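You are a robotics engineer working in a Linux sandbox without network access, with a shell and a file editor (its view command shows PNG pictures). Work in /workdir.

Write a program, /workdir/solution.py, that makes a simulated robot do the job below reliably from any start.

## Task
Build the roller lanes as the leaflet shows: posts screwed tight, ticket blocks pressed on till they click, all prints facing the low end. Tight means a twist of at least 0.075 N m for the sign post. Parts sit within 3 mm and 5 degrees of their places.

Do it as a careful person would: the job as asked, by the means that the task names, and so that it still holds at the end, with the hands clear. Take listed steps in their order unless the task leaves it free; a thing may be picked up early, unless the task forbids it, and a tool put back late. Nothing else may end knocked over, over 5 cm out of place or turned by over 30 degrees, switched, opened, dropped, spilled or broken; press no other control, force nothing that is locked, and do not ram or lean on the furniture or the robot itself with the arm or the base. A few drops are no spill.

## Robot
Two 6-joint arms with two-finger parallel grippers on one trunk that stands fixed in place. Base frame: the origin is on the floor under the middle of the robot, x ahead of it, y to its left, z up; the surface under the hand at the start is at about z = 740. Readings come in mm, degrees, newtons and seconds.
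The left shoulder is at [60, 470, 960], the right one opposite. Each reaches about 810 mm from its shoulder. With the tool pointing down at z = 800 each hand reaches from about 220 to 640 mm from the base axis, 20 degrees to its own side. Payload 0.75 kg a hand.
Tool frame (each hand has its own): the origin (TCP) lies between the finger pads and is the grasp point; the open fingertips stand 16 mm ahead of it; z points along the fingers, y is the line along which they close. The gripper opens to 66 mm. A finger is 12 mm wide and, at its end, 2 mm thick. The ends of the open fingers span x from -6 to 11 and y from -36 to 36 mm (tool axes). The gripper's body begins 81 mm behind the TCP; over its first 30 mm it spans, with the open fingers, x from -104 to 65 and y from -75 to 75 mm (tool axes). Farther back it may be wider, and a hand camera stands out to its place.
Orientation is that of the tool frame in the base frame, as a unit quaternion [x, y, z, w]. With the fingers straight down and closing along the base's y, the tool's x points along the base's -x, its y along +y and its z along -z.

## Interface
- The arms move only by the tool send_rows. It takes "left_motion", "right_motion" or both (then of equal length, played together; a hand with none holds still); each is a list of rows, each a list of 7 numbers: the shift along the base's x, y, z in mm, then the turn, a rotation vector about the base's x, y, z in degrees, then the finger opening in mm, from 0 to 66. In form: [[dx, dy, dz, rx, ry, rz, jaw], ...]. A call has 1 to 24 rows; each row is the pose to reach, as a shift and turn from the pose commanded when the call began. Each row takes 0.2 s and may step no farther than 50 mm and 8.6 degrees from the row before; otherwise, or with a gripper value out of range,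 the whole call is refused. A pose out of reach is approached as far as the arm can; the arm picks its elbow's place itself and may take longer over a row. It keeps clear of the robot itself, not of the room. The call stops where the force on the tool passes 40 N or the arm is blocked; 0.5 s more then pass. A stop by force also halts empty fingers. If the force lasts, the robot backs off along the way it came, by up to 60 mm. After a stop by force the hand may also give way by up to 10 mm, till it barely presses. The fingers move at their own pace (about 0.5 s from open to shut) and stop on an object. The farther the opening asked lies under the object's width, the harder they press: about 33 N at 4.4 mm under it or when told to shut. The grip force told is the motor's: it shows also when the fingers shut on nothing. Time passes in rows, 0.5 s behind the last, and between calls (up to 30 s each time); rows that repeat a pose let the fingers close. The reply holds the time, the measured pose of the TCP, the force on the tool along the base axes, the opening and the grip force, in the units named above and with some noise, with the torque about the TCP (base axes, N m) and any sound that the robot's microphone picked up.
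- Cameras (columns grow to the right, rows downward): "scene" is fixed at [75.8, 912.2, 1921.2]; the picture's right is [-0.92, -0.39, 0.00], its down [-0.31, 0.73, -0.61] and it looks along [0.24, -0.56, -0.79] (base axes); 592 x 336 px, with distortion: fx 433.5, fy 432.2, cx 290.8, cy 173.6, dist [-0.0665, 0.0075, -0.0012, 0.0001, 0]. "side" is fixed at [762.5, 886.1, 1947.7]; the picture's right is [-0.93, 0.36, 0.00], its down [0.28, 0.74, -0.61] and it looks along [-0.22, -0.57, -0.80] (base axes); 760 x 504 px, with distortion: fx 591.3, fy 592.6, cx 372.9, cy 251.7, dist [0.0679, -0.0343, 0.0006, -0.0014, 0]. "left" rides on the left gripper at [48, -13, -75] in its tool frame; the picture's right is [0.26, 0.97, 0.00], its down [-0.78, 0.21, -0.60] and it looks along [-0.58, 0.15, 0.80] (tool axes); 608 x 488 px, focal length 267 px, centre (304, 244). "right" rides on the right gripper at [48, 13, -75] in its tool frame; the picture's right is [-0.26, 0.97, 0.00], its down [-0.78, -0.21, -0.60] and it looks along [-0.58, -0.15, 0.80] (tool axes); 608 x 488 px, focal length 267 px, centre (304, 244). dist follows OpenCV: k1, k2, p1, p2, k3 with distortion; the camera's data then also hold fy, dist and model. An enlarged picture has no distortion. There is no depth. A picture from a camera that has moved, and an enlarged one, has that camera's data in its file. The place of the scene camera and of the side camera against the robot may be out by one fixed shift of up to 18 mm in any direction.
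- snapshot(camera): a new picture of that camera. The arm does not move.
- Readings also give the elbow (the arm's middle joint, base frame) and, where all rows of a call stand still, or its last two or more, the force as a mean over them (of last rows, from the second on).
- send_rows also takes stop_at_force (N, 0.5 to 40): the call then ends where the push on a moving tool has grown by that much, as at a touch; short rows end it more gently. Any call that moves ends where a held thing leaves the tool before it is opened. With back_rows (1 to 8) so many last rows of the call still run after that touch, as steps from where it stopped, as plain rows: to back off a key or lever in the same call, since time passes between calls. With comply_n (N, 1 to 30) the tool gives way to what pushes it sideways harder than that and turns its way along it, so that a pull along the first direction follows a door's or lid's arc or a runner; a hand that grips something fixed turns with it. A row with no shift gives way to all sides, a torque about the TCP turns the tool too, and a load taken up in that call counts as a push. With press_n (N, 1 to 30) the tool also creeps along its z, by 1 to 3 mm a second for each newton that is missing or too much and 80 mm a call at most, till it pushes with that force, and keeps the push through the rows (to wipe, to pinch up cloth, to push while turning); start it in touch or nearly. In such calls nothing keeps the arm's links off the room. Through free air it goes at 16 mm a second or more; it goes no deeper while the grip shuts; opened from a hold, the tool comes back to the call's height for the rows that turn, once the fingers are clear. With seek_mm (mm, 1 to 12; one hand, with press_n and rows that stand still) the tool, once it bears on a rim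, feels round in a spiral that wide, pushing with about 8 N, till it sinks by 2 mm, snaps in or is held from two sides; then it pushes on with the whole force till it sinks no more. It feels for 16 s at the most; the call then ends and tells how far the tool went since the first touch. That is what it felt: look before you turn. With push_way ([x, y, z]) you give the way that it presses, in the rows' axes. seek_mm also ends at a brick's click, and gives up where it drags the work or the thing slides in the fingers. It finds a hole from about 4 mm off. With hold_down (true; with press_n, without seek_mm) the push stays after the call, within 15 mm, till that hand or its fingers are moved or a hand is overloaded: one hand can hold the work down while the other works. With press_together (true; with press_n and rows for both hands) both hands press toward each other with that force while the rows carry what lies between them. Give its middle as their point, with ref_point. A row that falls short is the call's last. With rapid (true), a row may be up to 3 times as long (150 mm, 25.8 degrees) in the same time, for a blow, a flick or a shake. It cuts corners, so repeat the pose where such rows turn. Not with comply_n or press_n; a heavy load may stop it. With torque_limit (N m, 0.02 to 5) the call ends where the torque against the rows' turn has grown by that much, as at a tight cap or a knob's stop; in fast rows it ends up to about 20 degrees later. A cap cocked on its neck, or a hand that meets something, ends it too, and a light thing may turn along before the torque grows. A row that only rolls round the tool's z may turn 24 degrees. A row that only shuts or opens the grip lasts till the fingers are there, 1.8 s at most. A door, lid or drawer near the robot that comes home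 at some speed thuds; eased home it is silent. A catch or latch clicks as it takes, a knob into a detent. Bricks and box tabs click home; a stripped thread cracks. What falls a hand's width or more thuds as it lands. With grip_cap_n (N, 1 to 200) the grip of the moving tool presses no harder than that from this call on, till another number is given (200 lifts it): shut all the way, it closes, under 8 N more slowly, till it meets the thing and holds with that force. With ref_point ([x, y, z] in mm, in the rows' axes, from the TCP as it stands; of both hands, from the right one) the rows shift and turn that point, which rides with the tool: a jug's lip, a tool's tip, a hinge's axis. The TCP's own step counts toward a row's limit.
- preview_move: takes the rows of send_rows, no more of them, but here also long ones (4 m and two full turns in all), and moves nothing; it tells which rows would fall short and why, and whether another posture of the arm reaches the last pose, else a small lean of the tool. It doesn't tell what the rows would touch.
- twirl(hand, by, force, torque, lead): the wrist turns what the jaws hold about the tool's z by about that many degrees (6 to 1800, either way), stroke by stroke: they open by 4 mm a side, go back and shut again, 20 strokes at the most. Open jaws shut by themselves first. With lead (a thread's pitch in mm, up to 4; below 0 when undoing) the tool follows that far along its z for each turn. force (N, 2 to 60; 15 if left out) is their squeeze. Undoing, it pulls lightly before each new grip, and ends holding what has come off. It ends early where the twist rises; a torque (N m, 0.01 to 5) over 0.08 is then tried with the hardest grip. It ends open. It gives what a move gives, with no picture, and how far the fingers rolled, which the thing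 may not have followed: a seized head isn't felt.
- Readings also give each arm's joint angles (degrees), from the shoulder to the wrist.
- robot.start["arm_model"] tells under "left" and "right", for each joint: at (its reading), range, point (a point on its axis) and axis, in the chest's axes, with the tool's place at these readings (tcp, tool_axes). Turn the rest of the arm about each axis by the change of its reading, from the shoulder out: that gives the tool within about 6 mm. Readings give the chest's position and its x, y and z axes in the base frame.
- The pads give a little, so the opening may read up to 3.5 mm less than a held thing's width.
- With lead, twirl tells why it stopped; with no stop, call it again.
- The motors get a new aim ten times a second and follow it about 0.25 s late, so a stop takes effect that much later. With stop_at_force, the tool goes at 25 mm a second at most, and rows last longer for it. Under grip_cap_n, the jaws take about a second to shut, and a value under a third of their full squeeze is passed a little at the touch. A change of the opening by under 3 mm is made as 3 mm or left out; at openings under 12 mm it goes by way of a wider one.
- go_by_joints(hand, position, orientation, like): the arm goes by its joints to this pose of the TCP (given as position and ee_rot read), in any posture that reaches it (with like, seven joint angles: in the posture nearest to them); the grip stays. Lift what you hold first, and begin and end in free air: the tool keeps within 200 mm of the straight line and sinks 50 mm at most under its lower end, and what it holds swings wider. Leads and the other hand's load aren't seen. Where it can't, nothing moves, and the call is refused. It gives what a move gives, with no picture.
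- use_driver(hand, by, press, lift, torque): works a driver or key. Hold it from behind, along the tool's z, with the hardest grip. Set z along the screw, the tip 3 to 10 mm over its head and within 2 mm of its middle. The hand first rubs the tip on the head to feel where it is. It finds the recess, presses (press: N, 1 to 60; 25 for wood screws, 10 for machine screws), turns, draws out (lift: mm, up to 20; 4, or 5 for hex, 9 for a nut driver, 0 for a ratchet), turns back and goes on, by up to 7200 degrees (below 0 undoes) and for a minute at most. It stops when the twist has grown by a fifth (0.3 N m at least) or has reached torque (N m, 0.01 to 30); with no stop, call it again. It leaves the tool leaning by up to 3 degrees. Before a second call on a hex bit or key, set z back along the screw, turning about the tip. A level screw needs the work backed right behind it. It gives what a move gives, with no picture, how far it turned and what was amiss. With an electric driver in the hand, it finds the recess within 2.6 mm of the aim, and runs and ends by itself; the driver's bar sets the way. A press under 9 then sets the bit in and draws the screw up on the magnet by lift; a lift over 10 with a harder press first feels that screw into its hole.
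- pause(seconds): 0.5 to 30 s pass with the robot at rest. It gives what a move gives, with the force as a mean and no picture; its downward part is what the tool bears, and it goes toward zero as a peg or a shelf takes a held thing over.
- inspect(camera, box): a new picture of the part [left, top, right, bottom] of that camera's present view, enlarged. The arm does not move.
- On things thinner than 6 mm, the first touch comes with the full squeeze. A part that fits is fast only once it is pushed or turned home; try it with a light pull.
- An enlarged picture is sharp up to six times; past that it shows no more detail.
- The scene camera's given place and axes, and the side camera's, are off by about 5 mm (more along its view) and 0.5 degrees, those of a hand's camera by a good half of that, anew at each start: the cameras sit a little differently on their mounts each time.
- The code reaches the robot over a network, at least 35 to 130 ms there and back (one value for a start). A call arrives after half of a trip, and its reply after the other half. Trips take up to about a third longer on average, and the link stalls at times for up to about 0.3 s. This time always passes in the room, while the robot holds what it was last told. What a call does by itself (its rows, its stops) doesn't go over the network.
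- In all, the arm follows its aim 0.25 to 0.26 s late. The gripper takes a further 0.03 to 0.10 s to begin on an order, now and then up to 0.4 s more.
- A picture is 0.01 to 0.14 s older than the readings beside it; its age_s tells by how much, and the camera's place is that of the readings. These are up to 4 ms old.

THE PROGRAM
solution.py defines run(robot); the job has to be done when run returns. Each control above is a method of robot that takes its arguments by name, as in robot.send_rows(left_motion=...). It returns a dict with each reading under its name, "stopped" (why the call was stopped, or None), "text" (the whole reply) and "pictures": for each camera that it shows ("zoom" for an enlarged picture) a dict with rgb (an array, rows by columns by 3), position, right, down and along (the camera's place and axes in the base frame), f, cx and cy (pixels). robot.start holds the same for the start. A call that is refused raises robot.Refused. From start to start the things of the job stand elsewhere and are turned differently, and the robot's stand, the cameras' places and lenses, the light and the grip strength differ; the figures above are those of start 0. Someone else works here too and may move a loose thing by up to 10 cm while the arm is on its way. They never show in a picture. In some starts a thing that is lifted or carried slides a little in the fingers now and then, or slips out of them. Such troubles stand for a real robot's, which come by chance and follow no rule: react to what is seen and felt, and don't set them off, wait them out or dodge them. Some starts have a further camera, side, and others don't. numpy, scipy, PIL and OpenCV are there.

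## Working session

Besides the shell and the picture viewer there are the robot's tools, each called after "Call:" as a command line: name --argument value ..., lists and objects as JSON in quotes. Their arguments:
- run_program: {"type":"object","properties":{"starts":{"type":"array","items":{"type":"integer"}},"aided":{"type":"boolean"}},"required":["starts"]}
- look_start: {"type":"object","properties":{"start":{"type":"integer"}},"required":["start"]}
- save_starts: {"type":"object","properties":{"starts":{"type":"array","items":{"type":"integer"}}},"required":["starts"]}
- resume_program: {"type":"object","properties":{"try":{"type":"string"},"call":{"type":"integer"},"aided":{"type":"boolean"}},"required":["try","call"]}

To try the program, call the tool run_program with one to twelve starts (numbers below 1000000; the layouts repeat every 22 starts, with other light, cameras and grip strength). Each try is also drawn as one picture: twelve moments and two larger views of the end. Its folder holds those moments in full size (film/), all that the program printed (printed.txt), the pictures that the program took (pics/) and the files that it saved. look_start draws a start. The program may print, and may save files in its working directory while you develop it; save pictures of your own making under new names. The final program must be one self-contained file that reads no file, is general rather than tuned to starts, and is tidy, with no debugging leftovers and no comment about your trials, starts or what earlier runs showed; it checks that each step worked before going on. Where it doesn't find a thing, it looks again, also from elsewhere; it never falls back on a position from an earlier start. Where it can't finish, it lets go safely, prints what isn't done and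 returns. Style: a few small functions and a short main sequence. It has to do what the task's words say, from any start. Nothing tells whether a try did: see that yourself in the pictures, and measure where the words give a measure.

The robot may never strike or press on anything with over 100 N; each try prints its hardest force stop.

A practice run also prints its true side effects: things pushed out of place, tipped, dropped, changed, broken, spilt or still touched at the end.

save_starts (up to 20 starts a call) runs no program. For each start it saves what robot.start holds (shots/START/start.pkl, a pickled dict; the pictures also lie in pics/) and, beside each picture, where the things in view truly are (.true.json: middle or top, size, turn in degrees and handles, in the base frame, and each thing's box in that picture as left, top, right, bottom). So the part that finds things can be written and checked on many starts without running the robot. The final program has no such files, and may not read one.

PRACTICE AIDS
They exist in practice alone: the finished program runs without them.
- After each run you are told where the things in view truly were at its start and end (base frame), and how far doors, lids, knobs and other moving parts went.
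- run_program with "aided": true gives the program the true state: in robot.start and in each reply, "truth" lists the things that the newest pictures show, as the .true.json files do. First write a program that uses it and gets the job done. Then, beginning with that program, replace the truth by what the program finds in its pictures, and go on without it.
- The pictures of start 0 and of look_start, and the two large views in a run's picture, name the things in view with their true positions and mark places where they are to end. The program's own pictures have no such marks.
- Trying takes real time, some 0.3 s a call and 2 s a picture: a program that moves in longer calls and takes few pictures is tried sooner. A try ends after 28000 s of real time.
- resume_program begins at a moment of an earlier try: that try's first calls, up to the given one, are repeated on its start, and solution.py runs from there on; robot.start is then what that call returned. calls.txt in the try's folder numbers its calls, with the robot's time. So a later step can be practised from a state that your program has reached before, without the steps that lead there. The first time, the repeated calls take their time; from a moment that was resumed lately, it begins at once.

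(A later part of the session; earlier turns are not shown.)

```bash
cd /workdir; cat src/c_parts.py src/g_world.py src/j_bench.py
```

```text
# ---------------------------------------------------------------- the gripper and the parts

@lru_cache(maxsize=64)
def fingers(opening):
    tip = np.vstack([corners((-4, 10), (-1, 2.5), [17]), corners((-16, 21), (3, 22), [-40])])
    root = np.vstack([corners((-17, 26), (3, 25), (-42, -55)), corners((-17, 22), (4, 27), (-38, -72))])
    return Shape([(part + [0, opening / 2, 0]) * [1, side, 1] for part in (tip, root) for side in (-1, 1)])


def rail_top():
    points = [(-105, 53), (-102.5, 55.5), (-99, 55.5), (-96.5, 53), (-96.5, 5), (-91.5, 5), (-91.5, 53),
              (-89, 55.5), (-83, 55.5)]
    for y, z in AXLES:
        points += [(y - 6, z + 13.5), (y - 3.5, z + 11), (y - 3.5, z - 3), (y + 3.5, z - 3), (y + 3.5, z + 11),
                   (y + 6, z + 13.5)]
    return points + [(102.5, 46.5), (105, 44)]


DECK_TOP, HOLDER_TOP = TABLE + 21.0, TABLE + 16.0
LANES, RAIL_LINES, STUD_LINE, PIN_LINE, STOP_LINE = (-48, 48), (-96, 0, 96), 126, -127, -94
AXLES = [(-60 + 48 * k, 18 + 5 * k) for k in range(4)]

STUD, PIN = round_part((4, 0), (4, 10.5), (3, 11.5)), round_part((4, 0), (4, 10), (2.5, 14))
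DECK = sum([rectangle((x - 5.5, x + 5.5), ys, 0) for x in RAIL_LINES for ys in ((37.5, 82.5), (-79.5, -50.5))]
           + [peg.at(flat(x, y, 0)) for peg, y in ((STUD, STUD_LINE), (PIN, PIN_LINE)) for x in LANES],
           box((-112, 112), (-140, 140), (-18, 0)))
HOLDER = box((-20, 240), (-110, 110), (-16, 0))
MAT = box((-100, 100), (-125, 125), (0, 6))
RAIL = comb(8, rail_top(), 0)
POST = round_part((7.5, 0), (7.5, 100)) + round_part((4, 100), (4, 115.5), (2.5, 119))
STOP = box((-46, 46), (-2, 2), (0, 60)) + box((-39, 39), (-4.4, 4.4), (38.2, 45.8))
ROLLER = (round_part((9.5, -38.5), (11, -37), (11, 37), (9.5, 38.5))
          + round_part((3, 38.5), (3, 46)) + round_part((3, -46), (3, -38.5))).at(pose(by=(0, 90, 0)))
BLOCK = box((-30, 30), (-9, 9), (0, 32)) + rectangle((-30, 30), (-9, 9), 10) + loop(ring(4.3, 0))
HEADER = sum([loop(ring(4.3, z) + [x, 0, 0]) for x in LANES for z in (0, 12)],
             box((-95, 95), (-14, -10), (0, 50)) + box((-95, 95), (-10, 10), (0, 12)))


# ---------------------------------------------------------------- the things on the table

PALM_SPANS = [((-30, 30), (-75, 75), (-111, -78)), ((-28, 28), (-58, 58), (-78, -62)), ((-104, -30), (-25, 25), (-135, -81)),
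              ((30, 66), (-32, 32), (-100, -64)), ((-42, 42), (-42, 42), (-235, -111))]
PALM = Shape([corners(*spans) for spans in PALM_SPANS])
PALM_POINTS = np.vstack([corners(*(np.linspace(a, b, (b - a) // 26 + 2) for a, b in spans)) for spans in PALM_SPANS])


@lru_cache(maxsize=32)
def hand(opening):
    return fingers(opening) + PALM


def apart(one, here, other, there):
    """About how far two shapes are from each other."""
    into = inverse(here) @ there
    return min(one.distance(carry(into, other.cloud)).min(), other.distance(carry(inverse(into), one.cloud)).min())


def spins(axis, step):
    return np.array([pose(by=axis * degrees) for degrees in range(0, 360, step)])


def pinch(points, axis, width, depth, cost=0.0, rolls=(np.eye(4),)):
    """Grips that close along an axis, from all sides: the tool's pose, the point held, the width and a cost."""
    first = np.cross(axis, Z if axis[2] == 0 else X)
    frame = pose(by=np.column_stack([first, axis, np.cross(first, axis)]))
    flips = spins(Z, 180) if len(rolls) == 1 else [np.eye(4)]
    return [(roll @ pose(point) @ frame @ flip @ tilt @ pose((-2.5, 0, -depth)), point, width, cost)
            for point in points for roll in rolls for flip in flips for tilt in spins(Y, 10)]


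class Kind:
    """A sort of thing: its shape, its colours, how it can lie, its way into its seat, its grips and symmetries.

    The way is the height at which it enters, the height under which it is home, and the push that it may need.
    A mark is a patch on a face (its middle and two half sides) that bears a print or a hole (1) or is plain (-1).
    """

    def __init__(self, name, shape, colours, rests=(0 * X,), way=(0, 0, 0), grips=(), same=(np.eye(4),), marks=()):
        self.name, self.shape, self.colours, (self.entry, self.home, self.push) = name, shape, colours.split(), way
        self.same, self.marks, self.unusual = np.array(same), marks, 0.25 * (name == "header")
        self.middle = (shape.cloud.min(0) + shape.cloud.max(0)) / 2
        self.rests = [pose(by=by) @ pose(-self.middle) for by in rests]
        self.rests = [shifted(rest, -carry(rest, shape.cloud)[:, 2].min() * UP) for rest in self.rests]
        self.grips, self.points, self.widths, self.costs = (np.array([grip[k] for grip in grips]) for k in range(4))

    @cached_property
    def likeness(self):
        """For each grip a number that it shares with those that the part's symmetry makes the same."""
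        return ((self.same[:, None] @ self.grips).reshape(len(self.same), -1, 16) @ np.sqrt(np.arange(2, 18))).min(0).round(3)

    def opening(self, k, play=12):
        return min(self.widths[k] + play, 66)

    @lru_cache(maxsize=None)
    def fits(self, k):
        """Whether the open hand in this grip stays clear of the part itself."""
        return apart(hand(self.opening(k)), self.grips[k], self.shape, np.eye(4)) > 1.5


ROLLS, SPINS = spins(X, 15), spins(Z, 15)
BLOCK_GRIPS = (pinch([(0, 0, 21)], Y, 18, 6) + pinch([(x, 0, 24) for x in (-18, -9, 0, 9, 18)], Y, 18, 8, 0.4)
               + pinch([(x, 0, 16) for x in (-18, 0, 18)], Z, 32, 11, 0.2)
               + pinch([(x, y, 16) for x in (-18, 0, 18) for y in (-4, 4)], Z, 32, 11, 0.7)
               + pinch([(0, y, 16) for y in (-3, 3)], X, 60, 11, 2))
BLOCK_MARKS = [((0, -9, 16), 24 * X, 12 * Z, 1), ((0, 9, 16), 12 * Z, 24 * X, -1),
               ((0, 0, 0), 5 * Y, 9 * X, 1), ((0, 0, 32), 9 * X, 5 * Y, -1)]
KINDS = {kind.name: kind for kind in (
    Kind("deck", DECK, "dark grey"),
    Kind("mat", MAT, "blue white"),
    Kind("holder", HOLDER, "blue grey dark red"),
    Kind("post", POST, "grey white dark", [90 * X], (11.5, 7.5, 7), same=SPINS,
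         grips=pinch([(0, 0, 70)], Y, 15, 6, 0, SPINS) + pinch([(0, 0, 92), (0, 0, 44)], Y, 15, 6, 0.3, SPINS)),
    Kind("rail", RAIL, "grey dark", [90 * Y, -90 * Y], (11, 2.5, 8),
         grips=pinch([(0, 12, 27), (0, -36, 22)], X, 16, 5) + pinch([(0, 60, 32), (0, -78, 42)], X, 16, 5, 0.8)
         + pinch([(0, 12, 20)], Z, 40, 10, 1)),
    Kind("roller", ROLLER, "white", way=(24.5, 9, 0), same=np.concatenate([ROLLS, ROLLS @ flat(0, 0, 0, 180)]),
         grips=pinch([(0, 0, 0)], Y, 22, 9.5, 0, ROLLS) + pinch([(0, 0, 0)], Y, 22, 13, 0.5, ROLLS)
         + pinch([(-22, 0, 0), (22, 0, 0)], Y, 22, 13, 0.8, ROLLS)),
    Kind("stop", STOP, "red", [90 * X], (50.5, 9, 0), same=spins(Z, 180),
         grips=pinch([(0, 0, 42)], Y, 9, 7) + pinch([(-24, 0, 42), (24, 0, 42)], Y, 9, 7, 0.8)
         + pinch([(-30, 0, 30), (0, 0, 30), (30, 0, 30)], Z, 60, 14, 1)),
    Kind("yellow block", BLOCK, "yellow", [0 * X, 90 * X, 90 * Y], (12, 5, 6), BLOCK_GRIPS, marks=BLOCK_MARKS),
    Kind("orange block", BLOCK, "orange", [0 * X, 90 * X, 90 * Y], (12, 5, 6), BLOCK_GRIPS, marks=BLOCK_MARKS),
    Kind("header", HEADER, "navy", [0 * X, 90 * X, -122 * X], (19, 8, 0),
         marks=[((0, -14, 25), 75 * X, 12 * Z, 1), ((0, -10, 34), 8 * Z, 75 * X, -1)],
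         grips=pinch([(0, -12, 34)], Y, 4, 4) + pinch([(-35, -12, 34), (35, -12, 34)], Y, 4, 4, 0.5)
         + pinch([(-70, -12, 34), (70, -12, 34)], Y, 4, 4, 1.2) + pinch([(x, -8, 25) for x in (-40, 0, 40)], Z, 50, 10, 1)))}


class Thing:
    """A part or a fixture; one that sits in a fixture or a hand has its pose given in that one's frame."""

    def __init__(self, kind, local, fixture=None):
        self.kind, self.shape, self.local, self.fixture = kind, kind.shape, local, fixture
        self.examined, self.fast = not kind.marks, False

    @property
    def place(self):
        return self.fixture.place @ self.local if self.fixture else self.local

    @property
    def middle(self):
        return carry(self.place, self.kind.middle)


CORNER, CELL, SIZE = np.array([100.0, -850.0]), 2.0, np.array([425, 850])
GRID = np.dstack([*np.meshgrid(*(CORNER[k] + CELL * np.arange(SIZE[k]) for k in (0, 1))), np.zeros(SIZE[::-1])])


def cells(points):
    return np.rint((points[..., :2] - CORNER) / CELL).clip(0, SIZE - 1).astype(np.int32)


def grown(image, by):
    return cv2.dilate(image, cv2.getStructuringElement(cv2.MORPH_ELLIPSE, (2 * round(by / CELL) + 1,) * 2))


def heights(things, ground=TABLE):
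    result = np.full(SIZE[::-1], ground, np.float32)
    solids = [carry(thing.place, solid) for thing in things for solid in thing.shape.solids]
    for solid in sorted(solids, key=lambda s: s[:, 2].max()):
        cv2.fillConvexPoly(result, cv2.convexHull(cells(solid)), solid[:, 2].max())
    return result


class Relief:
    """The heights of things over the table and the shapes in the air, for a quick test of where a hand may be."""

    def __init__(self, things, ground, aloft=()):
        tops = heights(things, ground)
        self.tops, self.aloft = {margin: grown(tops, margin) for margin in (0, 2, 4, 10)}, aloft

    def room(self, points, margin=10):
        """How far some points keep above all that is there, or within a margin beside them."""
        column, row = cells(points).T
        above = points[:, 2] - self.tops[margin][row, column]
        return min([above.min()] + [shape.distance(carry(inverse(at), points)).min() for shape, at in self.aloft])

    def admits(self, tool, opening, least=0.5, margin=2):
        return (self.room(carry(tool, fingers(opening).cloud), margin) > least
                and self.room(carry(tool, PALM_POINTS), 10 if margin else 4) > 5)


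# ---------------------------------------------------------------- knowing the table

STOCK = ([("rail", flat(x, 0, 0)) for x in (0, 50, 100)] + [("post", flat(x, 40, 0)) for x in (160, 215)]
         + [("stop", flat(185, y, -12)) for y in (-35, -85)])
COUNTS = {"deck": 1, "mat": 1, "holder": 1, "yellow block": 1, "orange block": 1, "header": 1, "roller": 8,
          "rail": 3, "post": 2, "stop": 2}
SURVEY = [(270, 430, 0), (420, 430, 0), (500, 420, 22), (480, 150, 22), (410, 160, 0), (270, 150, 0)]


class Bench:
    """The two arms and all that is known of the table."""

    def __init__(self, robot):
        self.robot, self.arms = robot, [Arm(robot, "left"), Arm(robot, "right")]
        self.things, self.ground, self.table, self.troubles = [], TABLE, None, 0

    def other(self, arm):
        return self.arms[arm is self.arms[0]]

    def all(self, name):
        return [thing for thing in self.things if thing.kind.name == name]

    def one(self, name):
        for thing in self.all(name):
            return thing
        raise Trouble("the %s is not to be seen" % name)

    def seated(self, name, seat):
        return next((thing for thing in self.all(name) if thing.fixture is self.one("deck")
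                     and length((thing.local - seat)[:3, 3]) < 1), None)

    def held(self, arm):
        return next((thing for thing in self.things if thing.fixture is arm), None)

    def lying(self, *without):
        return [thing for thing in self.things if thing not in without and thing.fixture not in (*self.arms, *without)]

    def relief(self, *without):
        return Relief(self.lying(*without), self.ground)

    def hiders(self, near, *without):
        return [(thing.shape, thing.place) for thing in self.lying(*without) if length(thing.middle - near) < 200]

    def whole(self, fixture, *without):
        """A fixture's shape with all that sits in it."""
        return sum((thing.shape.at(thing.local) for thing in self.things
                    if thing.fixture is fixture and thing not in without), fixture.shape)

    def go(self, arm, goal):
        other, load = self.other(arm), self.held(arm)
        aloft = [(hand(round(other.width)), other.tool)] + [(t.shape, t.place) for t in self.things if t.fixture is other]
        travel(arm, goal, Relief(self.lying(), self.ground, aloft),
               carry(load.local, load.shape.cloud) if load else np.empty((0, 3)))

    def park(self, arm):
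        if length(arm.miss(arm.home)) > 30:
            self.go(arm, arm.home)


def snap(arm, part=None):
    reply = arm.robot.inspect(camera=arm.side, box=list(part)) if part else arm.robot.snapshot(camera=arm.side)
    return View(arm, reply["pictures"]["zoom" if part else arm.side])


def level(where, z):
    return flat(*where[:2, 3], z, yaw_of(where))


def viewpoint(arm, target, heading, lean, toward, distance):
    """A tool pose whose camera sees a target over the finger tips."""
    tool = pointing((0, 0, 0), heading, lean, toward)
    return shifted(tool, target - tool[:3, :3] @ (arm.lens[:3, 3] + distance * unit([-0.32, 0.08 * arm.sign, 1])))


def tour(bench, poses):
    """Pictures from some poses for each arm, while the other one keeps away."""
    views = []
    for arm in bench.arms:
        bench.park(bench.other(arm))
        for tool in poses(arm):
            bench.go(arm, tool)
            views.append(snap(arm).behind(bench.held(arm)))
    return views


def overview(bench):
    return tour(bench, lambda arm: [raised(arm, pointing((x, arm.sign * y, 1090), 0, lean), 0) for x, y, lean in SURVEY])


def table_in(views):
    """The cells that show wood, and those of the whole table top."""
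    wood = mosaic(views, ["wood"], TABLE) > 0.5
    return wood, filled(np.argwhere(patches(wood, 14, 16000))[:, ::-1])


def round_about(arm, deck):
    """Ten unlike poses from which an arm's camera sees the deck."""
    draws = np.random.default_rng(2).uniform((-50, -50, -200, 0, -110, 230), (50, 50, 70, 35, 20, 400), (1500, 6))
    tools = (viewpoint(arm, deck[:3, 3] + (x, y, 0), arm.sign * heading, lean, arm.sign * toward, distance)
             for x, y, heading, lean, toward, distance in draws)
    tools = itertools.islice((tool for tool in tools if tool[2, 3] > 930 and tool[0, 3] < 600 and arm.spare(tool) > 8), 10)
    return sorted(tools, key=lambda tool: arm.joints(tool)[5])


def learn_arms(bench, views):
    """Calibrates both arms on the deck, which some first views show."""
    outline = carry(KINDS["deck"].rests[0], DECK.cloud)
    deck = level(best_cover(mosaic(views, KINDS["deck"].colours, DECK_TOP) * table_in(views)[1], outline)[1], DECK_TOP)
    views, free = tour(bench, lambda arm: round_about(arm, deck)), (20, 20, 20, 5, 5, 5)
    for steps in (lattice((48, 48, 0, 0, 0, 8), (29, 29, 1, 1, 1, 5)), lattice((12, 12, 0, 0, 0, 2), (9, 9, 1, 1, 1, 3))):
        fits = [best_fit([view], DECK, deck, steps, free, reaches=(16, 10, 6, 4, 3, 2, 2)) for view in views]
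        turned = [Fit([view], DECK, fit.place @ flat(0, 0, 0, 180), free, (4, 3, 2)) for view, fit in zip(views, fits)]
        say("  flip", sum(fit.count for fit in fits), sum(fit.count for fit in turned), np.array([fit.share for fit in fits]))
        if sum(fit.count for fit in turned) > sum(fit.count for fit in fits):
            fits, deck = turned, deck @ flat(0, 0, 0, 180)
        sights = [sight_of(view, fit) for view, fit in zip(views, fits) if fit.share > 0.6]
        if min(sum(view.arm is arm for view, _, _ in sights) for arm in bench.arms) < 3:
            raise Trouble("the deck is not to be seen")
        deck, misses = calibrate(bench.arms, sights, deck)
        say("  calibrated", misses)


def take_stock(bench, views):
    """Finds the fixtures, the loose parts and, as rising ground, whatever else stands on the table."""
    wood, bench.table = table_in(views)
    free, ground = bench.table, heights([])
    bench.things = [thing for thing in bench.things if thing.fixture or thing.kind.name in ("deck", "holder")]
    for name, count in COUNTS.items():
        kind, known = KINDS[name], bench.all(name)
        if name == "yellow block":
            strange = patches(free * ~wood * (grown(ground, 10) == TABLE), 60, 20000)
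            bench.ground = TABLE + 2 * CELL * cv2.distanceTransform(strange, cv2.DIST_L2, 3)
            free = bench.table * (1 - grown(strange, 6))
        if name in ("deck", "holder"):
            find_fixture(bench, views, kind, free * (ground == TABLE))
        elif count > len(known):
            taken = heights([thing for thing in bench.lying() if thing.kind.name != "mat"]) > TABLE
            hiders = [(thing.shape, thing.place) for thing in bench.lying()]
            bench.things += [Thing(kind, place)
                             for place in locate(views, kind, kind.shape, count - len(known), free * ~taken, ground, hiders)]
        if name in ("deck", "mat", "holder"):
            ground = heights(bench.all(name), ground)


def find_fixture(bench, views, kind, free):
    if not bench.all(kind.name):
        bench.things.append(Thing(kind, np.eye(4)))
        bench.things += [Thing(KINDS[name], seat, bench.things[-1]) for name, seat in STOCK if kind.name == "holder"]
    fixture = bench.one(kind.name)
    places = locate(views, kind, bench.whole(fixture), 1, free, heights([]), ())
    if not places:
        raise Trouble("the %s is not to be seen" % kind.name)
    fixture.local = level(places[0], DECK_TOP if kind.name == "deck" else HOLDER_TOP)


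def wider_view(bench, view, shape, place):
    """A picture from a pose near by that shows more of a shape; the hand comes back after it."""
    arm, here, trial = view.arm, view.tool, copy(view)

    def worth(tool):
        trial.read = arm.joints(tool) - arm.offsets
        shown = min(len(trial.samples(shape, place)[0]), 450)
        return shown - length((tool - here)[:3, 3]) / 2 - 4 * length(turn_of(tool @ inverse(here)))

    tools = [shifted(here, step[:3] + 80 * UP) @ pose(by=step[3] * Y) for step in lattice((80, 80, 25, 20), (3, 3, 2, 3))]
    bench.go(arm, max((tool for tool in tools if arm.spare(tool) > 3), key=worth, default=here))
    view = snap(arm).behind(bench.held(arm))
    bench.go(arm, here)
    return view


def sight_fixture(bench, view, fixture):
    """A fixture's pose as a hand's camera shows it, which cancels the arm's own error there."""
    shape, views = bench.whole(fixture), [view.behind(bench.held(view.arm))]
    if len(views[0].samples(shape, fixture.place)[0]) < 220:
        views.insert(0, wider_view(bench, views[0], shape, fixture.place))
    fit = best_fit(views, shape, fixture.place, lattice((9, 9, 0, 0, 0, 2), (9, 9, 1, 1, 1, 3)),
                   (2, 2, 2, 0.6, 0.6, 0.8), reaches=(10, 6, 4, 3, 2))
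    say("  fixture", fixture.kind.name, len(views), "%.2f" % fit.share, fit.count, step_of(inverse(fixture.place) @ fit.place), fit.doubt)
    show(views, [(shape, fit.place)])
    if fit.share < 0.4:
        raise Trouble("the %s is not where it was" % fixture.kind.name)
    fixture.local = level(fit.place, fixture.local[2, 3])
    return fit.place


def sight_part(views, thing, hiders, spread=(4, 4, 2.5, 1.5, 1.5, 4)):
    """The pose of a loose part, or of one in the other hand."""
    guess = flat(*thing.middle, yaw_of(thing.place))
    shape = thing.shape.at(inverse(guess) @ thing.place)
    fit = best_fit(views, shape, guess, lattice((10, 10, 0, 0, 0, 8), (11, 11, 1, 1, 1, 5)), spread, hiders)
    say("  part", thing.kind.name, "%.2f" % fit.share, fit.count, step_of(inverse(guess) @ fit.place), fit.doubt)
    show(views, [(shape, fit.place)], hiders)
    if fit.share < 0.4:
        raise Trouble("the %s is not where it was" % thing.kind.name)
    return fit.place @ inverse(guess) @ thing.place


def sight_held(views, thing):
    """Finds where a part really sits in the fingers: it can slide along the pads and swing between them."""
    shape, tool = thing.shape.at(thing.local), views[0].tool
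    if views[0].width < 1.2:
        raise Trouble("the %s has slipped out" % thing.kind.name)
    for reach, counts in (((10, 0, 6, 0, 14, 0), (17, 1, 7, 1, 23, 1)), ((22, 0, 14, 0, 45, 0), (23, 1, 13, 1, 31, 1))):
        fit = best_fit(views, shape, tool, lattice(reach, counts), (3, 0.6, 3, 0.8, 4, 0.8), reaches=(10, 6, 4, 3, 2, 2))
        say("  held", thing.kind.name, "%.2f" % fit.share, fit.count, step_of(inverse(views[0].tool) @ fit.place), fit.doubt)
        if fit.share > 0.62:
            break
    show(views, [(shape, fit.place)])
    if fit.share < 0.4:
        raise Trouble("the %s can't be made out in the hand" % thing.kind.name)
    thing.local = inverse(tool) @ fit.place @ thing.local


def examine(bench, thing):
    """Reads from close by which way round a printed part lies."""
    kind, relief, looks = thing.kind, bench.relief(), []
    pairs = list(zip(kind.marks[::2], kind.marks[1::2]))
    for arm, heading, lean, toward in itertools.product(bench.arms, range(0, 360, 30), (0, 20, 40), range(0, 360, 45)):
        tool = viewpoint(arm, thing.middle, heading, lean, toward, 230)
        square = min(max(facing(tool @ arm.lens, thing.place, mark) for mark in pair) for pair in pairs)
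        if square > 0.35 and arm.spare(tool) > 6 and relief.admits(tool, 66, 25):
            looks.append((min(square, 0.65) - strain(arm, tool) / 20, arm, tool))
    for _, arm, tool in sorted(looks, key=lambda look: -look[0])[:40:min(len(looks) // 4 + 1, 10)]:
        bench.park(bench.other(arm))
        bench.go(arm, tool)
        column, row = carry(inverse(arm.lens) @ inverse(arm.tool), thing.middle)[:2] * 267 / 220 + (304, 244)
        half = 30 + 1.2 * length(kind.shape.cloud - kind.middle).max()
        view = snap(arm, np.clip([column - half, row - half, column + half, row + half], 0, [608, 488] * 2).astype(int).tolist())
        place = sight_part([view], thing, bench.hiders(thing.middle, thing))
        pivot = np.mean([mark[0] for mark in kind.marks[:2]], 0)
        twins = [place @ about(pivot, by) for by in (0 * Z, 180 * Z, 180 * X, 180 * Y)[:2 * len(pairs)]]
        scores = [marks_agree(view, kind, twin) for twin in twins]
        say("  marks", np.array(scores))
        if max(scores) > len(pairs) - 0.5:
            thing.local, thing.examined = twins[np.argmax(scores)], True
            return
    raise Trouble("the print of the %s can't be made out" % kind.name)
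```

```bash
cd /workdir; cat src/k_skills.py src/l_fasten.py src/m_main.py
```

```text
# ---------------------------------------------------------------- handling

BETWEEN = (152, 70, 456, 314)


def withdraw(arm):
    arm.line(backed(arm.tool, 20), pace=6)
    arm.line(raised(arm, arm.tool, 50))


def close_on(arm, tool, opening, width, name):
    """Moves in along the fingers and shuts them on something of a known width."""
    arm.grip(opening)
    arm.line(backed(tool, 16), pace=15)
    arm.approach(backed(tool, 12), within=0.8, tries=4, way=tool[:3, 2])
    arm.advance(backed(tool, 12), tool, 5)
    say("  at grip", arm.miss(tool))
    if length(arm.miss(tool)) > 6:
        raise Trouble("something is in the way to the %s" % name)
    arm.grip(0)
    state(arm, "  shut")
    if not -4 < arm.width - width < 2.5:
        raise Trouble("the fingers missed the %s" % name)


def pick(bench, thing, grip):
    """Looks at a part, takes it and lifts it."""
    arm, kind, relief = grip.arm, thing.kind, bench.relief()
    hovers = (raised(arm, backed(askew(kind, thing.place, grip.k, grip.nudge), 55), up) for up in range(0, 200, 15))
    bench.park(bench.other(arm))
    arm.grip(66)
    bench.go(arm, next(tool for tool in hovers if relief.admits(tool, 66, 8)))
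    if thing.fixture:
        place = sight_fixture(bench, snap(arm), thing.fixture) @ thing.local
    else:
        place = thing.local = sight_part([snap(arm)], thing, bench.hiders(thing.middle, thing))
    close_on(arm, askew(kind, place, grip.k, grip.nudge), grip.opening, kind.widths[grip.k], kind.name)
    rise = kind.entry + 12 if thing.fixture else 12
    thing.local, thing.fixture = inverse(kind.grips[grip.k]) if grip.nudge.any() else inverse(arm.tool) @ place, arm
    arm.line(raised(arm, arm.tool, min(rise, 24)), pace=4)
    state(arm, "  lifted")
    arm.line(raised(arm, arm.tool, 40))
    if grip.nudge.any():
        sight_held([snap(arm)], thing)


def hand_over(bench, thing, offer, k, taker):
    giver, kind = thing.fixture, thing.kind
    bench.park(taker)
    bench.go(giver, offer)
    taker.grip(66)
    bench.go(taker, backed(thing.place @ kind.grips[k], 55))
    place = sight_part([snap(taker)], thing, [(hand(round(giver.width)), giver.tool)], (4, 4, 4, 3, 3, 3))
    close_on(taker, place @ kind.grips[k], kind.opening(k), kind.widths[k], kind.name)
    thing.local, thing.fixture = inverse(taker.tool) @ place, taker
    giver.grip(min(giver.width + 16, 66))
    giver.line(backed(giver.tool, 60), pace=10)
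    state(taker, "  has it")
    bench.park(giver)


def best_place(arm, thing, places, relief):
    """Of some places for a held part, the one that suits the hand best, and its cost."""
    tools = places @ inverse(thing.local)
    costs, opening = strain(arm, tools, thing.kind.entry + 15), min(round(arm.width) + 6, 66)
    for margin, least, toll in ((2, 0.5, 0), (0, -1.5, 2)):
        for n, in cheapest(costs, DEAR + 2):
            if relief.admits(tools[n], opening, least, margin):
                return places[n], costs[n] + toll
    return None, np.inf


def lower(arm, tool, point, height, push=0):
    """Comes in line over a pose and goes down in stages till the hand is held up; gives the height that is left."""
    arm.line(shifted(tool, (height + 11) * UP))
    arm.approach(shifted(tool, height * UP), point)
    say("  over", arm.miss(shifted(tool, height * UP), point), turn_of(tool @ inverse(arm.tool)))
    stages = np.linspace(height, -3, int(height / 7) + 2)
    for above, below in zip(stages, stages[1:]):
        arm.advance(shifted(tool, above * UP), shifted(tool, below * UP), 3)
        say("    stage %.1f" % below, arm.miss(shifted(tool, below * UP), point), arm.force)
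        if -arm.miss(tool, point)[2] > below + 4:
            break
    if push:
        arm.press(-push * UP, point)
    state(arm, "  lowered %s" % arm.miss(tool, point))
    return -arm.miss(tool, point)[2]


def insert(bench, thing, seat, aside):
    """Carries a held part over its seat on the deck, lowers it and lets go; gives whether it went in."""
    arm, kind, deck, relief = thing.fixture, thing.kind, bench.one("deck"), bench.relief()
    bench.go(arm, raised(arm, deck.place @ seat @ inverse(thing.local), kind.entry + 25))
    views = [snap(arm, BETWEEN), snap(arm)]
    sight_held(views, thing)
    place = sight_fixture(bench, views[1], deck) @ pose(aside * X) @ seat
    if best_place(arm, thing, place[None], relief)[0] is None:
        return False
    tool, arm.snapped = place @ inverse(thing.local), False
    if lower(arm, tool, thing.local[:3, 3], kind.entry + 3, kind.push) > kind.home:
        show([snap(arm)], [])
        arm.relax()
        arm.line(shifted(tool, (kind.entry + 12) * UP), pace=5)
        return False
    thing.local, thing.fixture, thing.fast = seat, deck, arm.snapped
    let_go(arm, relief)
    check_seat(bench, arm, thing)
    return True


def check_seat(bench, arm, thing):
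    view = snap(arm)
    seat = sight_fixture(bench, view, thing.fixture) @ thing.local
    hiders = [(bench.whole(thing.fixture, thing), seat @ inverse(thing.local))]
    fit = Fit([view], thing.shape, seat, (1, 1, 4, 2, 2, 2), (8, 5, 3, 2, 2), hiders)
    say("  seat", thing.kind.name, "%.2f" % fit.share, fit.count, step_of(inverse(seat) @ fit.place), fit.doubt)
    show([view], [(thing.shape, fit.place)], hiders)


def let_go(arm, relief):
    openings = [min(round(arm.width) + play, 66) for play in (14, 11, 8)]
    arm.relax()
    arm.grip(next((opening for opening in openings if relief.admits(arm.tool, opening, -1)), openings[-1]))
    withdraw(arm)


def free_spots(bench, thing, arm, avoid):
    """Flat poses on the table, near an arm, that leave a part well away from all else."""
    taken = (heights(bench.lying(thing), bench.ground) > TABLE) | (bench.table == 0) | (avoid > 0)
    room = CELL * cv2.distanceTransform(np.uint8(~taken), cv2.DIST_L2, 5)
    spots = GRID[::10, ::10][room[::10, ::10] > length(thing.shape.cloud - thing.kind.middle).max() + 20]
    spots = spots[np.argsort(abs(length((spots - arm.shoulder)[:, :2]) - 400) + length((spots - thing.middle)[:, :2]) / 4)]
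    return np.reshape([flat(*spot[:2], TABLE, yaw) for spot in spots[:12] for yaw in range(0, 360, 45)], (-1, 4, 4))


def lay_down(bench, thing, avoid=0):
    """Lays a held part on a free spot of the table."""
    arm, kind, relief = thing.fixture, thing.kind, bench.relief()
    ways = (np.array(kind.rests)[:, None] @ kind.same).reshape(-1, 1, 4, 4)
    place, _ = best_place(arm, thing, (free_spots(bench, thing, arm, avoid) @ ways).reshape(-1, 4, 4), relief)
    if place is None:
        raise Trouble("no room to lay the %s down" % kind.name)
    tool = place @ inverse(thing.local)
    bench.go(arm, raised(arm, tool, 35))
    lower(arm, tool, thing.local[:3, 3], 8)
    thing.local, thing.fixture = shifted(place, (thing.place - place)[:3, 3] * [1, 1, 0]), None
    let_go(arm, relief)


def move_aside(bench, thing, avoid):
    """Takes a part and lays it down elsewhere."""
    rest = inverse(flat(*thing.middle[:2], carry(thing.place, thing.shape.cloud)[:, 2].min())) @ thing.place
    sets = [Sets(arm, thing.kind, free_spots(bench, thing, arm, avoid) @ rest, bench.relief(thing)) for arm in bench.arms]
    pick(bench, *choose(bench, [thing], sets, relays=False))
    lay_down(bench, thing, avoid)


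def choose(bench, things, sets, relays=True):
    """The part that is easiest to bring to a place, and its first grip."""
    ways, best = [sets], (2 * DEAR, None, None)
    for _ in range(2):
        ways.append([Relay(arm, onward) for arm, onward in zip(bench.arms, ways[-1][::-1])])
    for nudged, hops, enough in ((0, 0, 1.2), (0, 1, 3.5), (1, 0, 4), (1, 1, 6), (0, 2, 9), (1, 2, 12)):
        for thing, onward in itertools.product(things, ways[hops]):
            if best[0] > enough and (relays or not hops):
                cost, grip = plan(Takes(onward.arm, thing, bench.relief(thing), nudged), onward, best[0])
                best = (cost, thing, grip) if grip else best
    if not best[1]:
        raise Trouble("the %s is out of reach" % things[0].kind.name)
    say("plan", best[1].kind.name, best[1].middle, "%.1f" % best[0], best[2].arm.side, best[2].nudge, step_of(best[1].kind.grips[best[2].k]))
    return best[1:]


def ready(bench, thing, places, sets):
    """Passes a held part between the hands till one can set it down well; gives the place for that."""
    for passes in range(4):
        arm = thing.fixture
        place, cost = best_place(arm, thing, places, sets[0].relief)
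        own, other = sets[::arm.sign]
        ways = (meeting(arm, thing.local, arm.width, onward) for onward in (other, Relay(other.arm, own)))
        way = next((way for way in ways if way[0] + 2 < cost), None) if cost > 3.5 and passes < 3 else None
        if not way:
            break
        say("hand over", cost, way[0], step_of(way[1]), step_of(thing.kind.grips[way[2]]))
        hand_over(bench, thing, *way[1:], other.arm)
    if place is None:
        lay_down(bench, thing)
        raise Trouble("the %s can't be set down in this grip" % thing.kind.name)
    say("insert", arm.side, "%.1f" % cost)
    return place


def install(bench, name, seat):
    """Brings a part of a kind into a seat on the deck, by way of the other hand if need be."""
    deck = bench.one("deck")
    sets = [Sets(arm, KINDS[name], deck.place @ seat @ KINDS[name].same, bench.relief()) for arm in bench.arms]
    things = [thing for thing in bench.all(name) if thing.fixture is not deck]
    if not things:
        raise Trouble("a %s is missing" % name)
    thing = next((thing for thing in things if thing.fixture in bench.arms), None)
    if not thing:
        for unread in (thing for thing in things if not thing.examined):
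            examine(bench, unread)
        thing, grip = choose(bench, things, sets)
        pick(bench, thing, grip)
    for aside in (0, 1, -1, 0, 2, -2, 0):
        place = ready(bench, thing, deck.place @ seat @ thing.kind.same, sets)
        if insert(bench, thing, inverse(deck.place) @ place, aside):
            return
    raise Trouble("the %s doesn't go in" % name)


# ---------------------------------------------------------------- fastening

def hover(bench, arm, tool, by):
    """Goes over a pose near the deck and gives how the deck is shifted as seen from there."""
    deck = bench.one("deck")
    before = deck.place
    bench.park(bench.other(arm))
    arm.grip(66)
    bench.go(arm, raised(arm, backed(tool, 15), by))
    return sight_fixture(bench, snap(arm), deck) @ inverse(before)


def tiptoe(point, heading, lean, toward):
    """A tool pose that has the lowest corner of the shut finger tips at a point, and that corner."""
    tool, tips = pointing(point, heading, lean, toward), corners((-4, 10), (-2, 2), [17])
    tip = np.average(tips, 0, np.exp(-2 * tips @ tool[2, :3]))
    return tool @ pose(-tip), tip


def press_home(bench, block):
    """Presses a ticket block down with the finger tips, harder and harder, till it clicks."""
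    relief = bench.relief()
    pokes = [tiptoe(carry(block.place, 32 * Z), *way)
             for way in itertools.product(range(0, 360, 30), range(0, 61, 10), range(0, 360, 20))]
    costs = np.array([strain(arm, np.array([tool for tool, _ in pokes]), 20) for arm in bench.arms])
    for side, n in cheapest(costs):
        arm, (tool, tip) = bench.arms[side], pokes[n]
        if relief.admits(shifted(tool, 3 * UP), 0):
            break
    else:
        raise Trouble("no hand can press on the %s" % block.kind.name)
    tool, arm.snapped = hover(bench, arm, tool, 40) @ tool, False
    arm.grip(0)
    lower(arm, tool, tip, 7)
    with suppress(Trouble):
        for force in range(9, 34, 3):
            if not arm.snapped:
                arm.press(-force * UP, tip)
                state(arm, "  press %d %s" % (force, arm.miss(tool, tip)))
    block.fast = arm.snapped
    arm.relax()
    withdraw(arm)


def strokes(arm, post, relief):
    """The runs of tool poses in which an arm can turn a post clockwise, with their costs."""
    for tilt in range(-50, 51, 10):
        tools = post.place @ spins(-Z, 8) @ pose((0, 0, 72), (180, 0, 0)) @ pose(by=tilt * Y) @ pose((-2.5, 0, -6))
        rolls, costs = arm.joints(tools)[:, 5], strain(arm, tools)
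        good = [cost < 3 and relief.admits(tool, 30) for cost, tool in zip(costs, tools)] & (abs(rolls - np.roll(rolls, 1)) < 30)
        for first in range(len(tools)):
            run = (first + np.arange(np.cumprod(np.roll(good, -first))[:22].sum())) % len(tools)
            if len(run) > 4:
                yield costs[run].mean() + 20 / len(run), arm, tools[run]


def screw(bench, post):
    """Turns a post down its stud, stroke by stroke, till the twist says that it is tight."""
    relief = bench.relief(post)
    options = [stroke for arm in bench.arms for stroke in strokes(arm, post, relief)]
    if not options:
        raise Trouble("no hand can turn the post")
    _, arm, stroke = min(options, key=lambda option: option[0])
    say("stroke", arm.side, len(stroke), angle(stroke[0, :3, 2], -UP))
    count, twists, lead = len(stroke), [], np.zeros(6)
    stroke = hover(bench, arm, stroke[count // 2], 55) @ stroke
    path, strokes_per_turn = arm.joints(stroke), 45 / (count - 1)
    arm.grip(34)
    arm.line(stroke[count // 2], pace=10)
    arm.follow(path[count // 2:])
    back, forth = np.reshape(arm.aims([*path[::-1], *path] * 2)[2 * count:], (2, count, 6))
    push = [arm.effort(q, -2 * UP, (0, 0, 0)) for q in path]
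    for _ in range(round(9 * strokes_per_turn)):
        arm.send(back + lead)
        lead += 0.6 * (path[0] - arm.offsets - arm.read)
        start = arm.miss(stroke[0])
        if length(arm.miss(stroke[0]) * [1, 1, 0.4]) > 2:
            say("  empty", start)
            arm.send(forth + lead)
            continue
        arm.grip(0)
        arm.send(forth + lead + push)
        if not 11 < arm.width < 17 or length(arm.miss(stroke[-1])) > 9:
            raise Trouble("the fingers are not true on the post")
        twists.append(arm.reply[arm.side + "_torque"][2])
        state(arm, "  stroke %d %s %s" % (8 * len(twists) * (count - 1), start, arm.miss(stroke[-1])))
        arm.grip(34)
        turns = len(twists) / strokes_per_turn
        if turns > 7 or turns > 3.6 and np.median(twists[-3:]) > np.median(twists[:round(2 * strokes_per_turn)]) + 0.07:
            post.fast = True
            break
    withdraw(arm)
    check_seat(bench, arm, post)


# ---------------------------------------------------------------- moving the deck

SEATS = [("post", [flat(x, STUD_LINE, 0) for x in LANES]), ("rail", [flat(x, 0, 0) for x in RAIL_LINES]),
         ("roller", [flat(x, *axle) for axle in AXLES for x in LANES]),
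         ("yellow block", [flat(LANES[0], PIN_LINE, 0)]), ("orange block", [flat(LANES[1], PIN_LINE, 0)]),
         ("stop", [flat(x, STOP_LINE, 6) for x in LANES]), ("header", [flat(0, STUD_LINE, 100)])]


def in_order(deck):
    """The kinds and seats in the leaflet's order; within a step the far seats come first."""
    return [(name, seat) for name, seats in SEATS for seat in sorted(seats, key=lambda s: -(deck.place @ s)[0, 3])]


def working_poses(deck):
    """For each seat the tool poses, in the deck's frame, that can fill it when its turn comes, and their costs."""
    built = [deck]
    for name, seat in in_order(deck):
        kind, relief = KINDS[name], Relief(built, TABLE)
        ks = [k for k, tool in enumerate(deck.place @ seat @ kind.grips)
              if tool[2, 2] < -0.4 and relief.admits(tool, kind.opening(k, 7)) and kind.fits(k)]
        built.append(Thing(kind, seat, deck))
        yield seat @ kind.grips[ks], kind.costs[ks], kind.entry + 15


def sweep(start, end):
    return filled(cells(np.vstack([carry(where, DECK.solids[0]) for where in (start, end)])))


def best_spot(bench):
    """The pose on the table, near its own, in which the deck's hardest seat is easiest to fill."""
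    deck = bench.one("deck")
    here, poses = deck.place, list(working_poses(deck))
    blocked = grown(np.uint8((heights(bench.all("mat") + bench.all("holder"), bench.ground) > TABLE) | (bench.table == 0)), 5)
    blocked, askance = blocked * (1 - sweep(here, here)), (yaw_of(here) + 45) % 90 - 45

    def hardest(where):
        return max(min((strain(arm, where @ tools, lift) + costs).min() for arm in bench.arms) for tools, costs, lift in poses)

    best = hardest(here) - 2, here
    for step in sorted(itertools.product(range(-130, -20, 6), range(-96, 97, 12), (0, -askance)), key=length):
        there, toll = shifted(here @ flat(0, 0, 0, step[2]), (*step[:2], 0)), length(step) / 80
        if toll + 1 < best[0] and not (blocked * sweep(here, there)).any():
            best = min(best, (hardest(there) + toll, there), key=lambda spot: spot[0])
    say("spot", hardest(here), best[0], step_of(here), step_of(best[1]))
    return best[1]


def take_peg(bench, arm, peg, move):
    """Pinches a peg of the deck from the arm's own side, with the jaws closing along the pull."""
    relief = bench.relief(bench.one("deck"))
    for lean, heading in itertools.product((25, 35, 45), (90, -90)):
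        tool, _ = tiptoe(peg + (0, 2 * arm.sign, 2), heading, lean, -90 * arm.sign)
        if all(arm.spare(at) > 5 and relief.admits(at, 24) for at in (tool, move @ tool, backed(tool, 50))):
            arm.grip(66)
            bench.go(arm, backed(tool, 50))
            shift = inverse(bench.one("deck").place)
            shift = sight_fixture(bench, snap(arm), bench.one("deck")) @ shift
            return close_on(arm, shift @ tool, 24, 8, "deck's peg")
    raise Trouble("the %s hand can't take hold of the deck" % arm.side)


def pull_deck(bench, goal):
    """Both hands slide the deck to a pose by its two near pegs."""
    deck = bench.one("deck")
    pegs = carry(deck.place, corners(LANES, (STUD_LINE, PIN_LINE), [0]))
    pegs = sorted(pegs[np.argsort(pegs[:, 0])[:2]], key=lambda peg: -peg[1])
    for arm, peg in zip(bench.arms, pegs):
        take_peg(bench, arm, peg, goal @ inverse(deck.place))
    start, holds = deck.place, [inverse(deck.place) @ arm.tool for arm in bench.arms]
    pulls = [np.zeros(3), np.zeros(3)]
    count = int(length((goal - start)[:3, 3]) / 15) + 1
    for share in [*np.linspace(0, 1, count + 1)[1:], 1, 1, 1]:
        tools = [between(start, goal, share) @ hold for hold in holds]
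        rows = {arm.side + "_motion": arm.rows(arm.aims([arm.joints(between(arm.tool, tool, s)) for s in (0.3, 0.6, 1, 1)], pull))
                for arm, tool, pull in zip(bench.arms, tools, pulls)}
        reply = bench.robot.send_rows(**rows)
        for arm, tool, pull in zip(bench.arms, tools, pulls):
            arm.heed(reply)
            pull += 0.25 * arm.miss(tool) * [1, 1, 0]
            state(arm, "  pull %s %s" % (arm.miss(tool), pull))
        deck.local = level(between(*(arm.tool @ inverse(hold) for arm, hold in zip(bench.arms, holds)), 0.5), DECK_TOP)
        if length((goal - deck.place)[:3, 3]) < 4:
            break
    for arm in bench.arms:
        arm.relax()
    for arm in bench.arms:
        arm.grip(24)
        arm.line(backed(arm.tool, 50), pace=10)


def place_deck(bench):
    """Brings the deck within easy reach, after laying aside what is in its way."""
    deck, goal = bench.one("deck"), best_spot(bench)
    if length((goal - deck.place)[:3, 3]) > 15:
        way = grown(sweep(deck.place, goal), 24)
        for thing in bench.things:
            if thing.kind.entry and not thing.fixture and (way * (heights([thing]) > TABLE)).any():
                move_aside(bench, thing, way)
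        pull_deck(bench, goal)
    deck.fast = True


# ---------------------------------------------------------------- the job

FASTENINGS = {"post": screw, "yellow block": press_home, "orange block": press_home}


def stand_back(bench):
    """Frees both hands from whatever they were doing; a part that is still held stays in the hand."""
    for arm in bench.arms:
        arm.relax()
        load = bench.held(arm)
        if load and arm.width < 1.2:
            bench.things.remove(load)
        if bench.held(arm):
            arm.line(raised(arm, arm.tool, 40), pace=6)
        elif length(arm.miss(arm.home)) > 30:
            arm.grip(min(arm.width + 12, 66) if arm.jaw == 0 else arm.jaw)
            withdraw(arm)
    for arm in bench.arms:
        bench.park(arm)


def look_over(bench):
    """Finds out anew where everything is; the first time the arms are calibrated as well."""
    if bench.things:
        stand_back(bench)
    else:
        for arm in bench.arms:
            snap(arm)
            arm.swing(arm.home)
    views = overview(bench)
    if not bench.things:
        learn_arms(bench, views)
    take_stock(bench, views)
    checkpoint(bench, "stock")


def undone(bench):
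    """The steps of the leaflet that are still open."""
    for name, seat in in_order(bench.one("deck")):
        thing = bench.seated(name, seat)
        if not thing or (name in FASTENINGS and not thing.fast):
            yield name, seat, thing


def build(bench):
    if not bench.one("deck").fast:
        place_deck(bench)
        checkpoint(bench, "deck")
    while step := next(undone(bench), None):
        name, seat, thing = step
        if thing:
            FASTENINGS[name](bench, thing)
        else:
            install(bench, name, seat)
        if thing and not thing.fast:
            raise Trouble("the %s isn't fast" % name)
        bench.troubles = 0
        checkpoint(bench, name)
    for arm in bench.arms:
        bench.park(arm)


def run(robot):
    bench = Bench(robot)
    while bench.troubles < 5:
        try:
            look_over(bench)
            return build(bench)
        except (Trouble, robot.Refused) as trouble:
            print("trouble:", trouble)
            bench.troubles += 1
```

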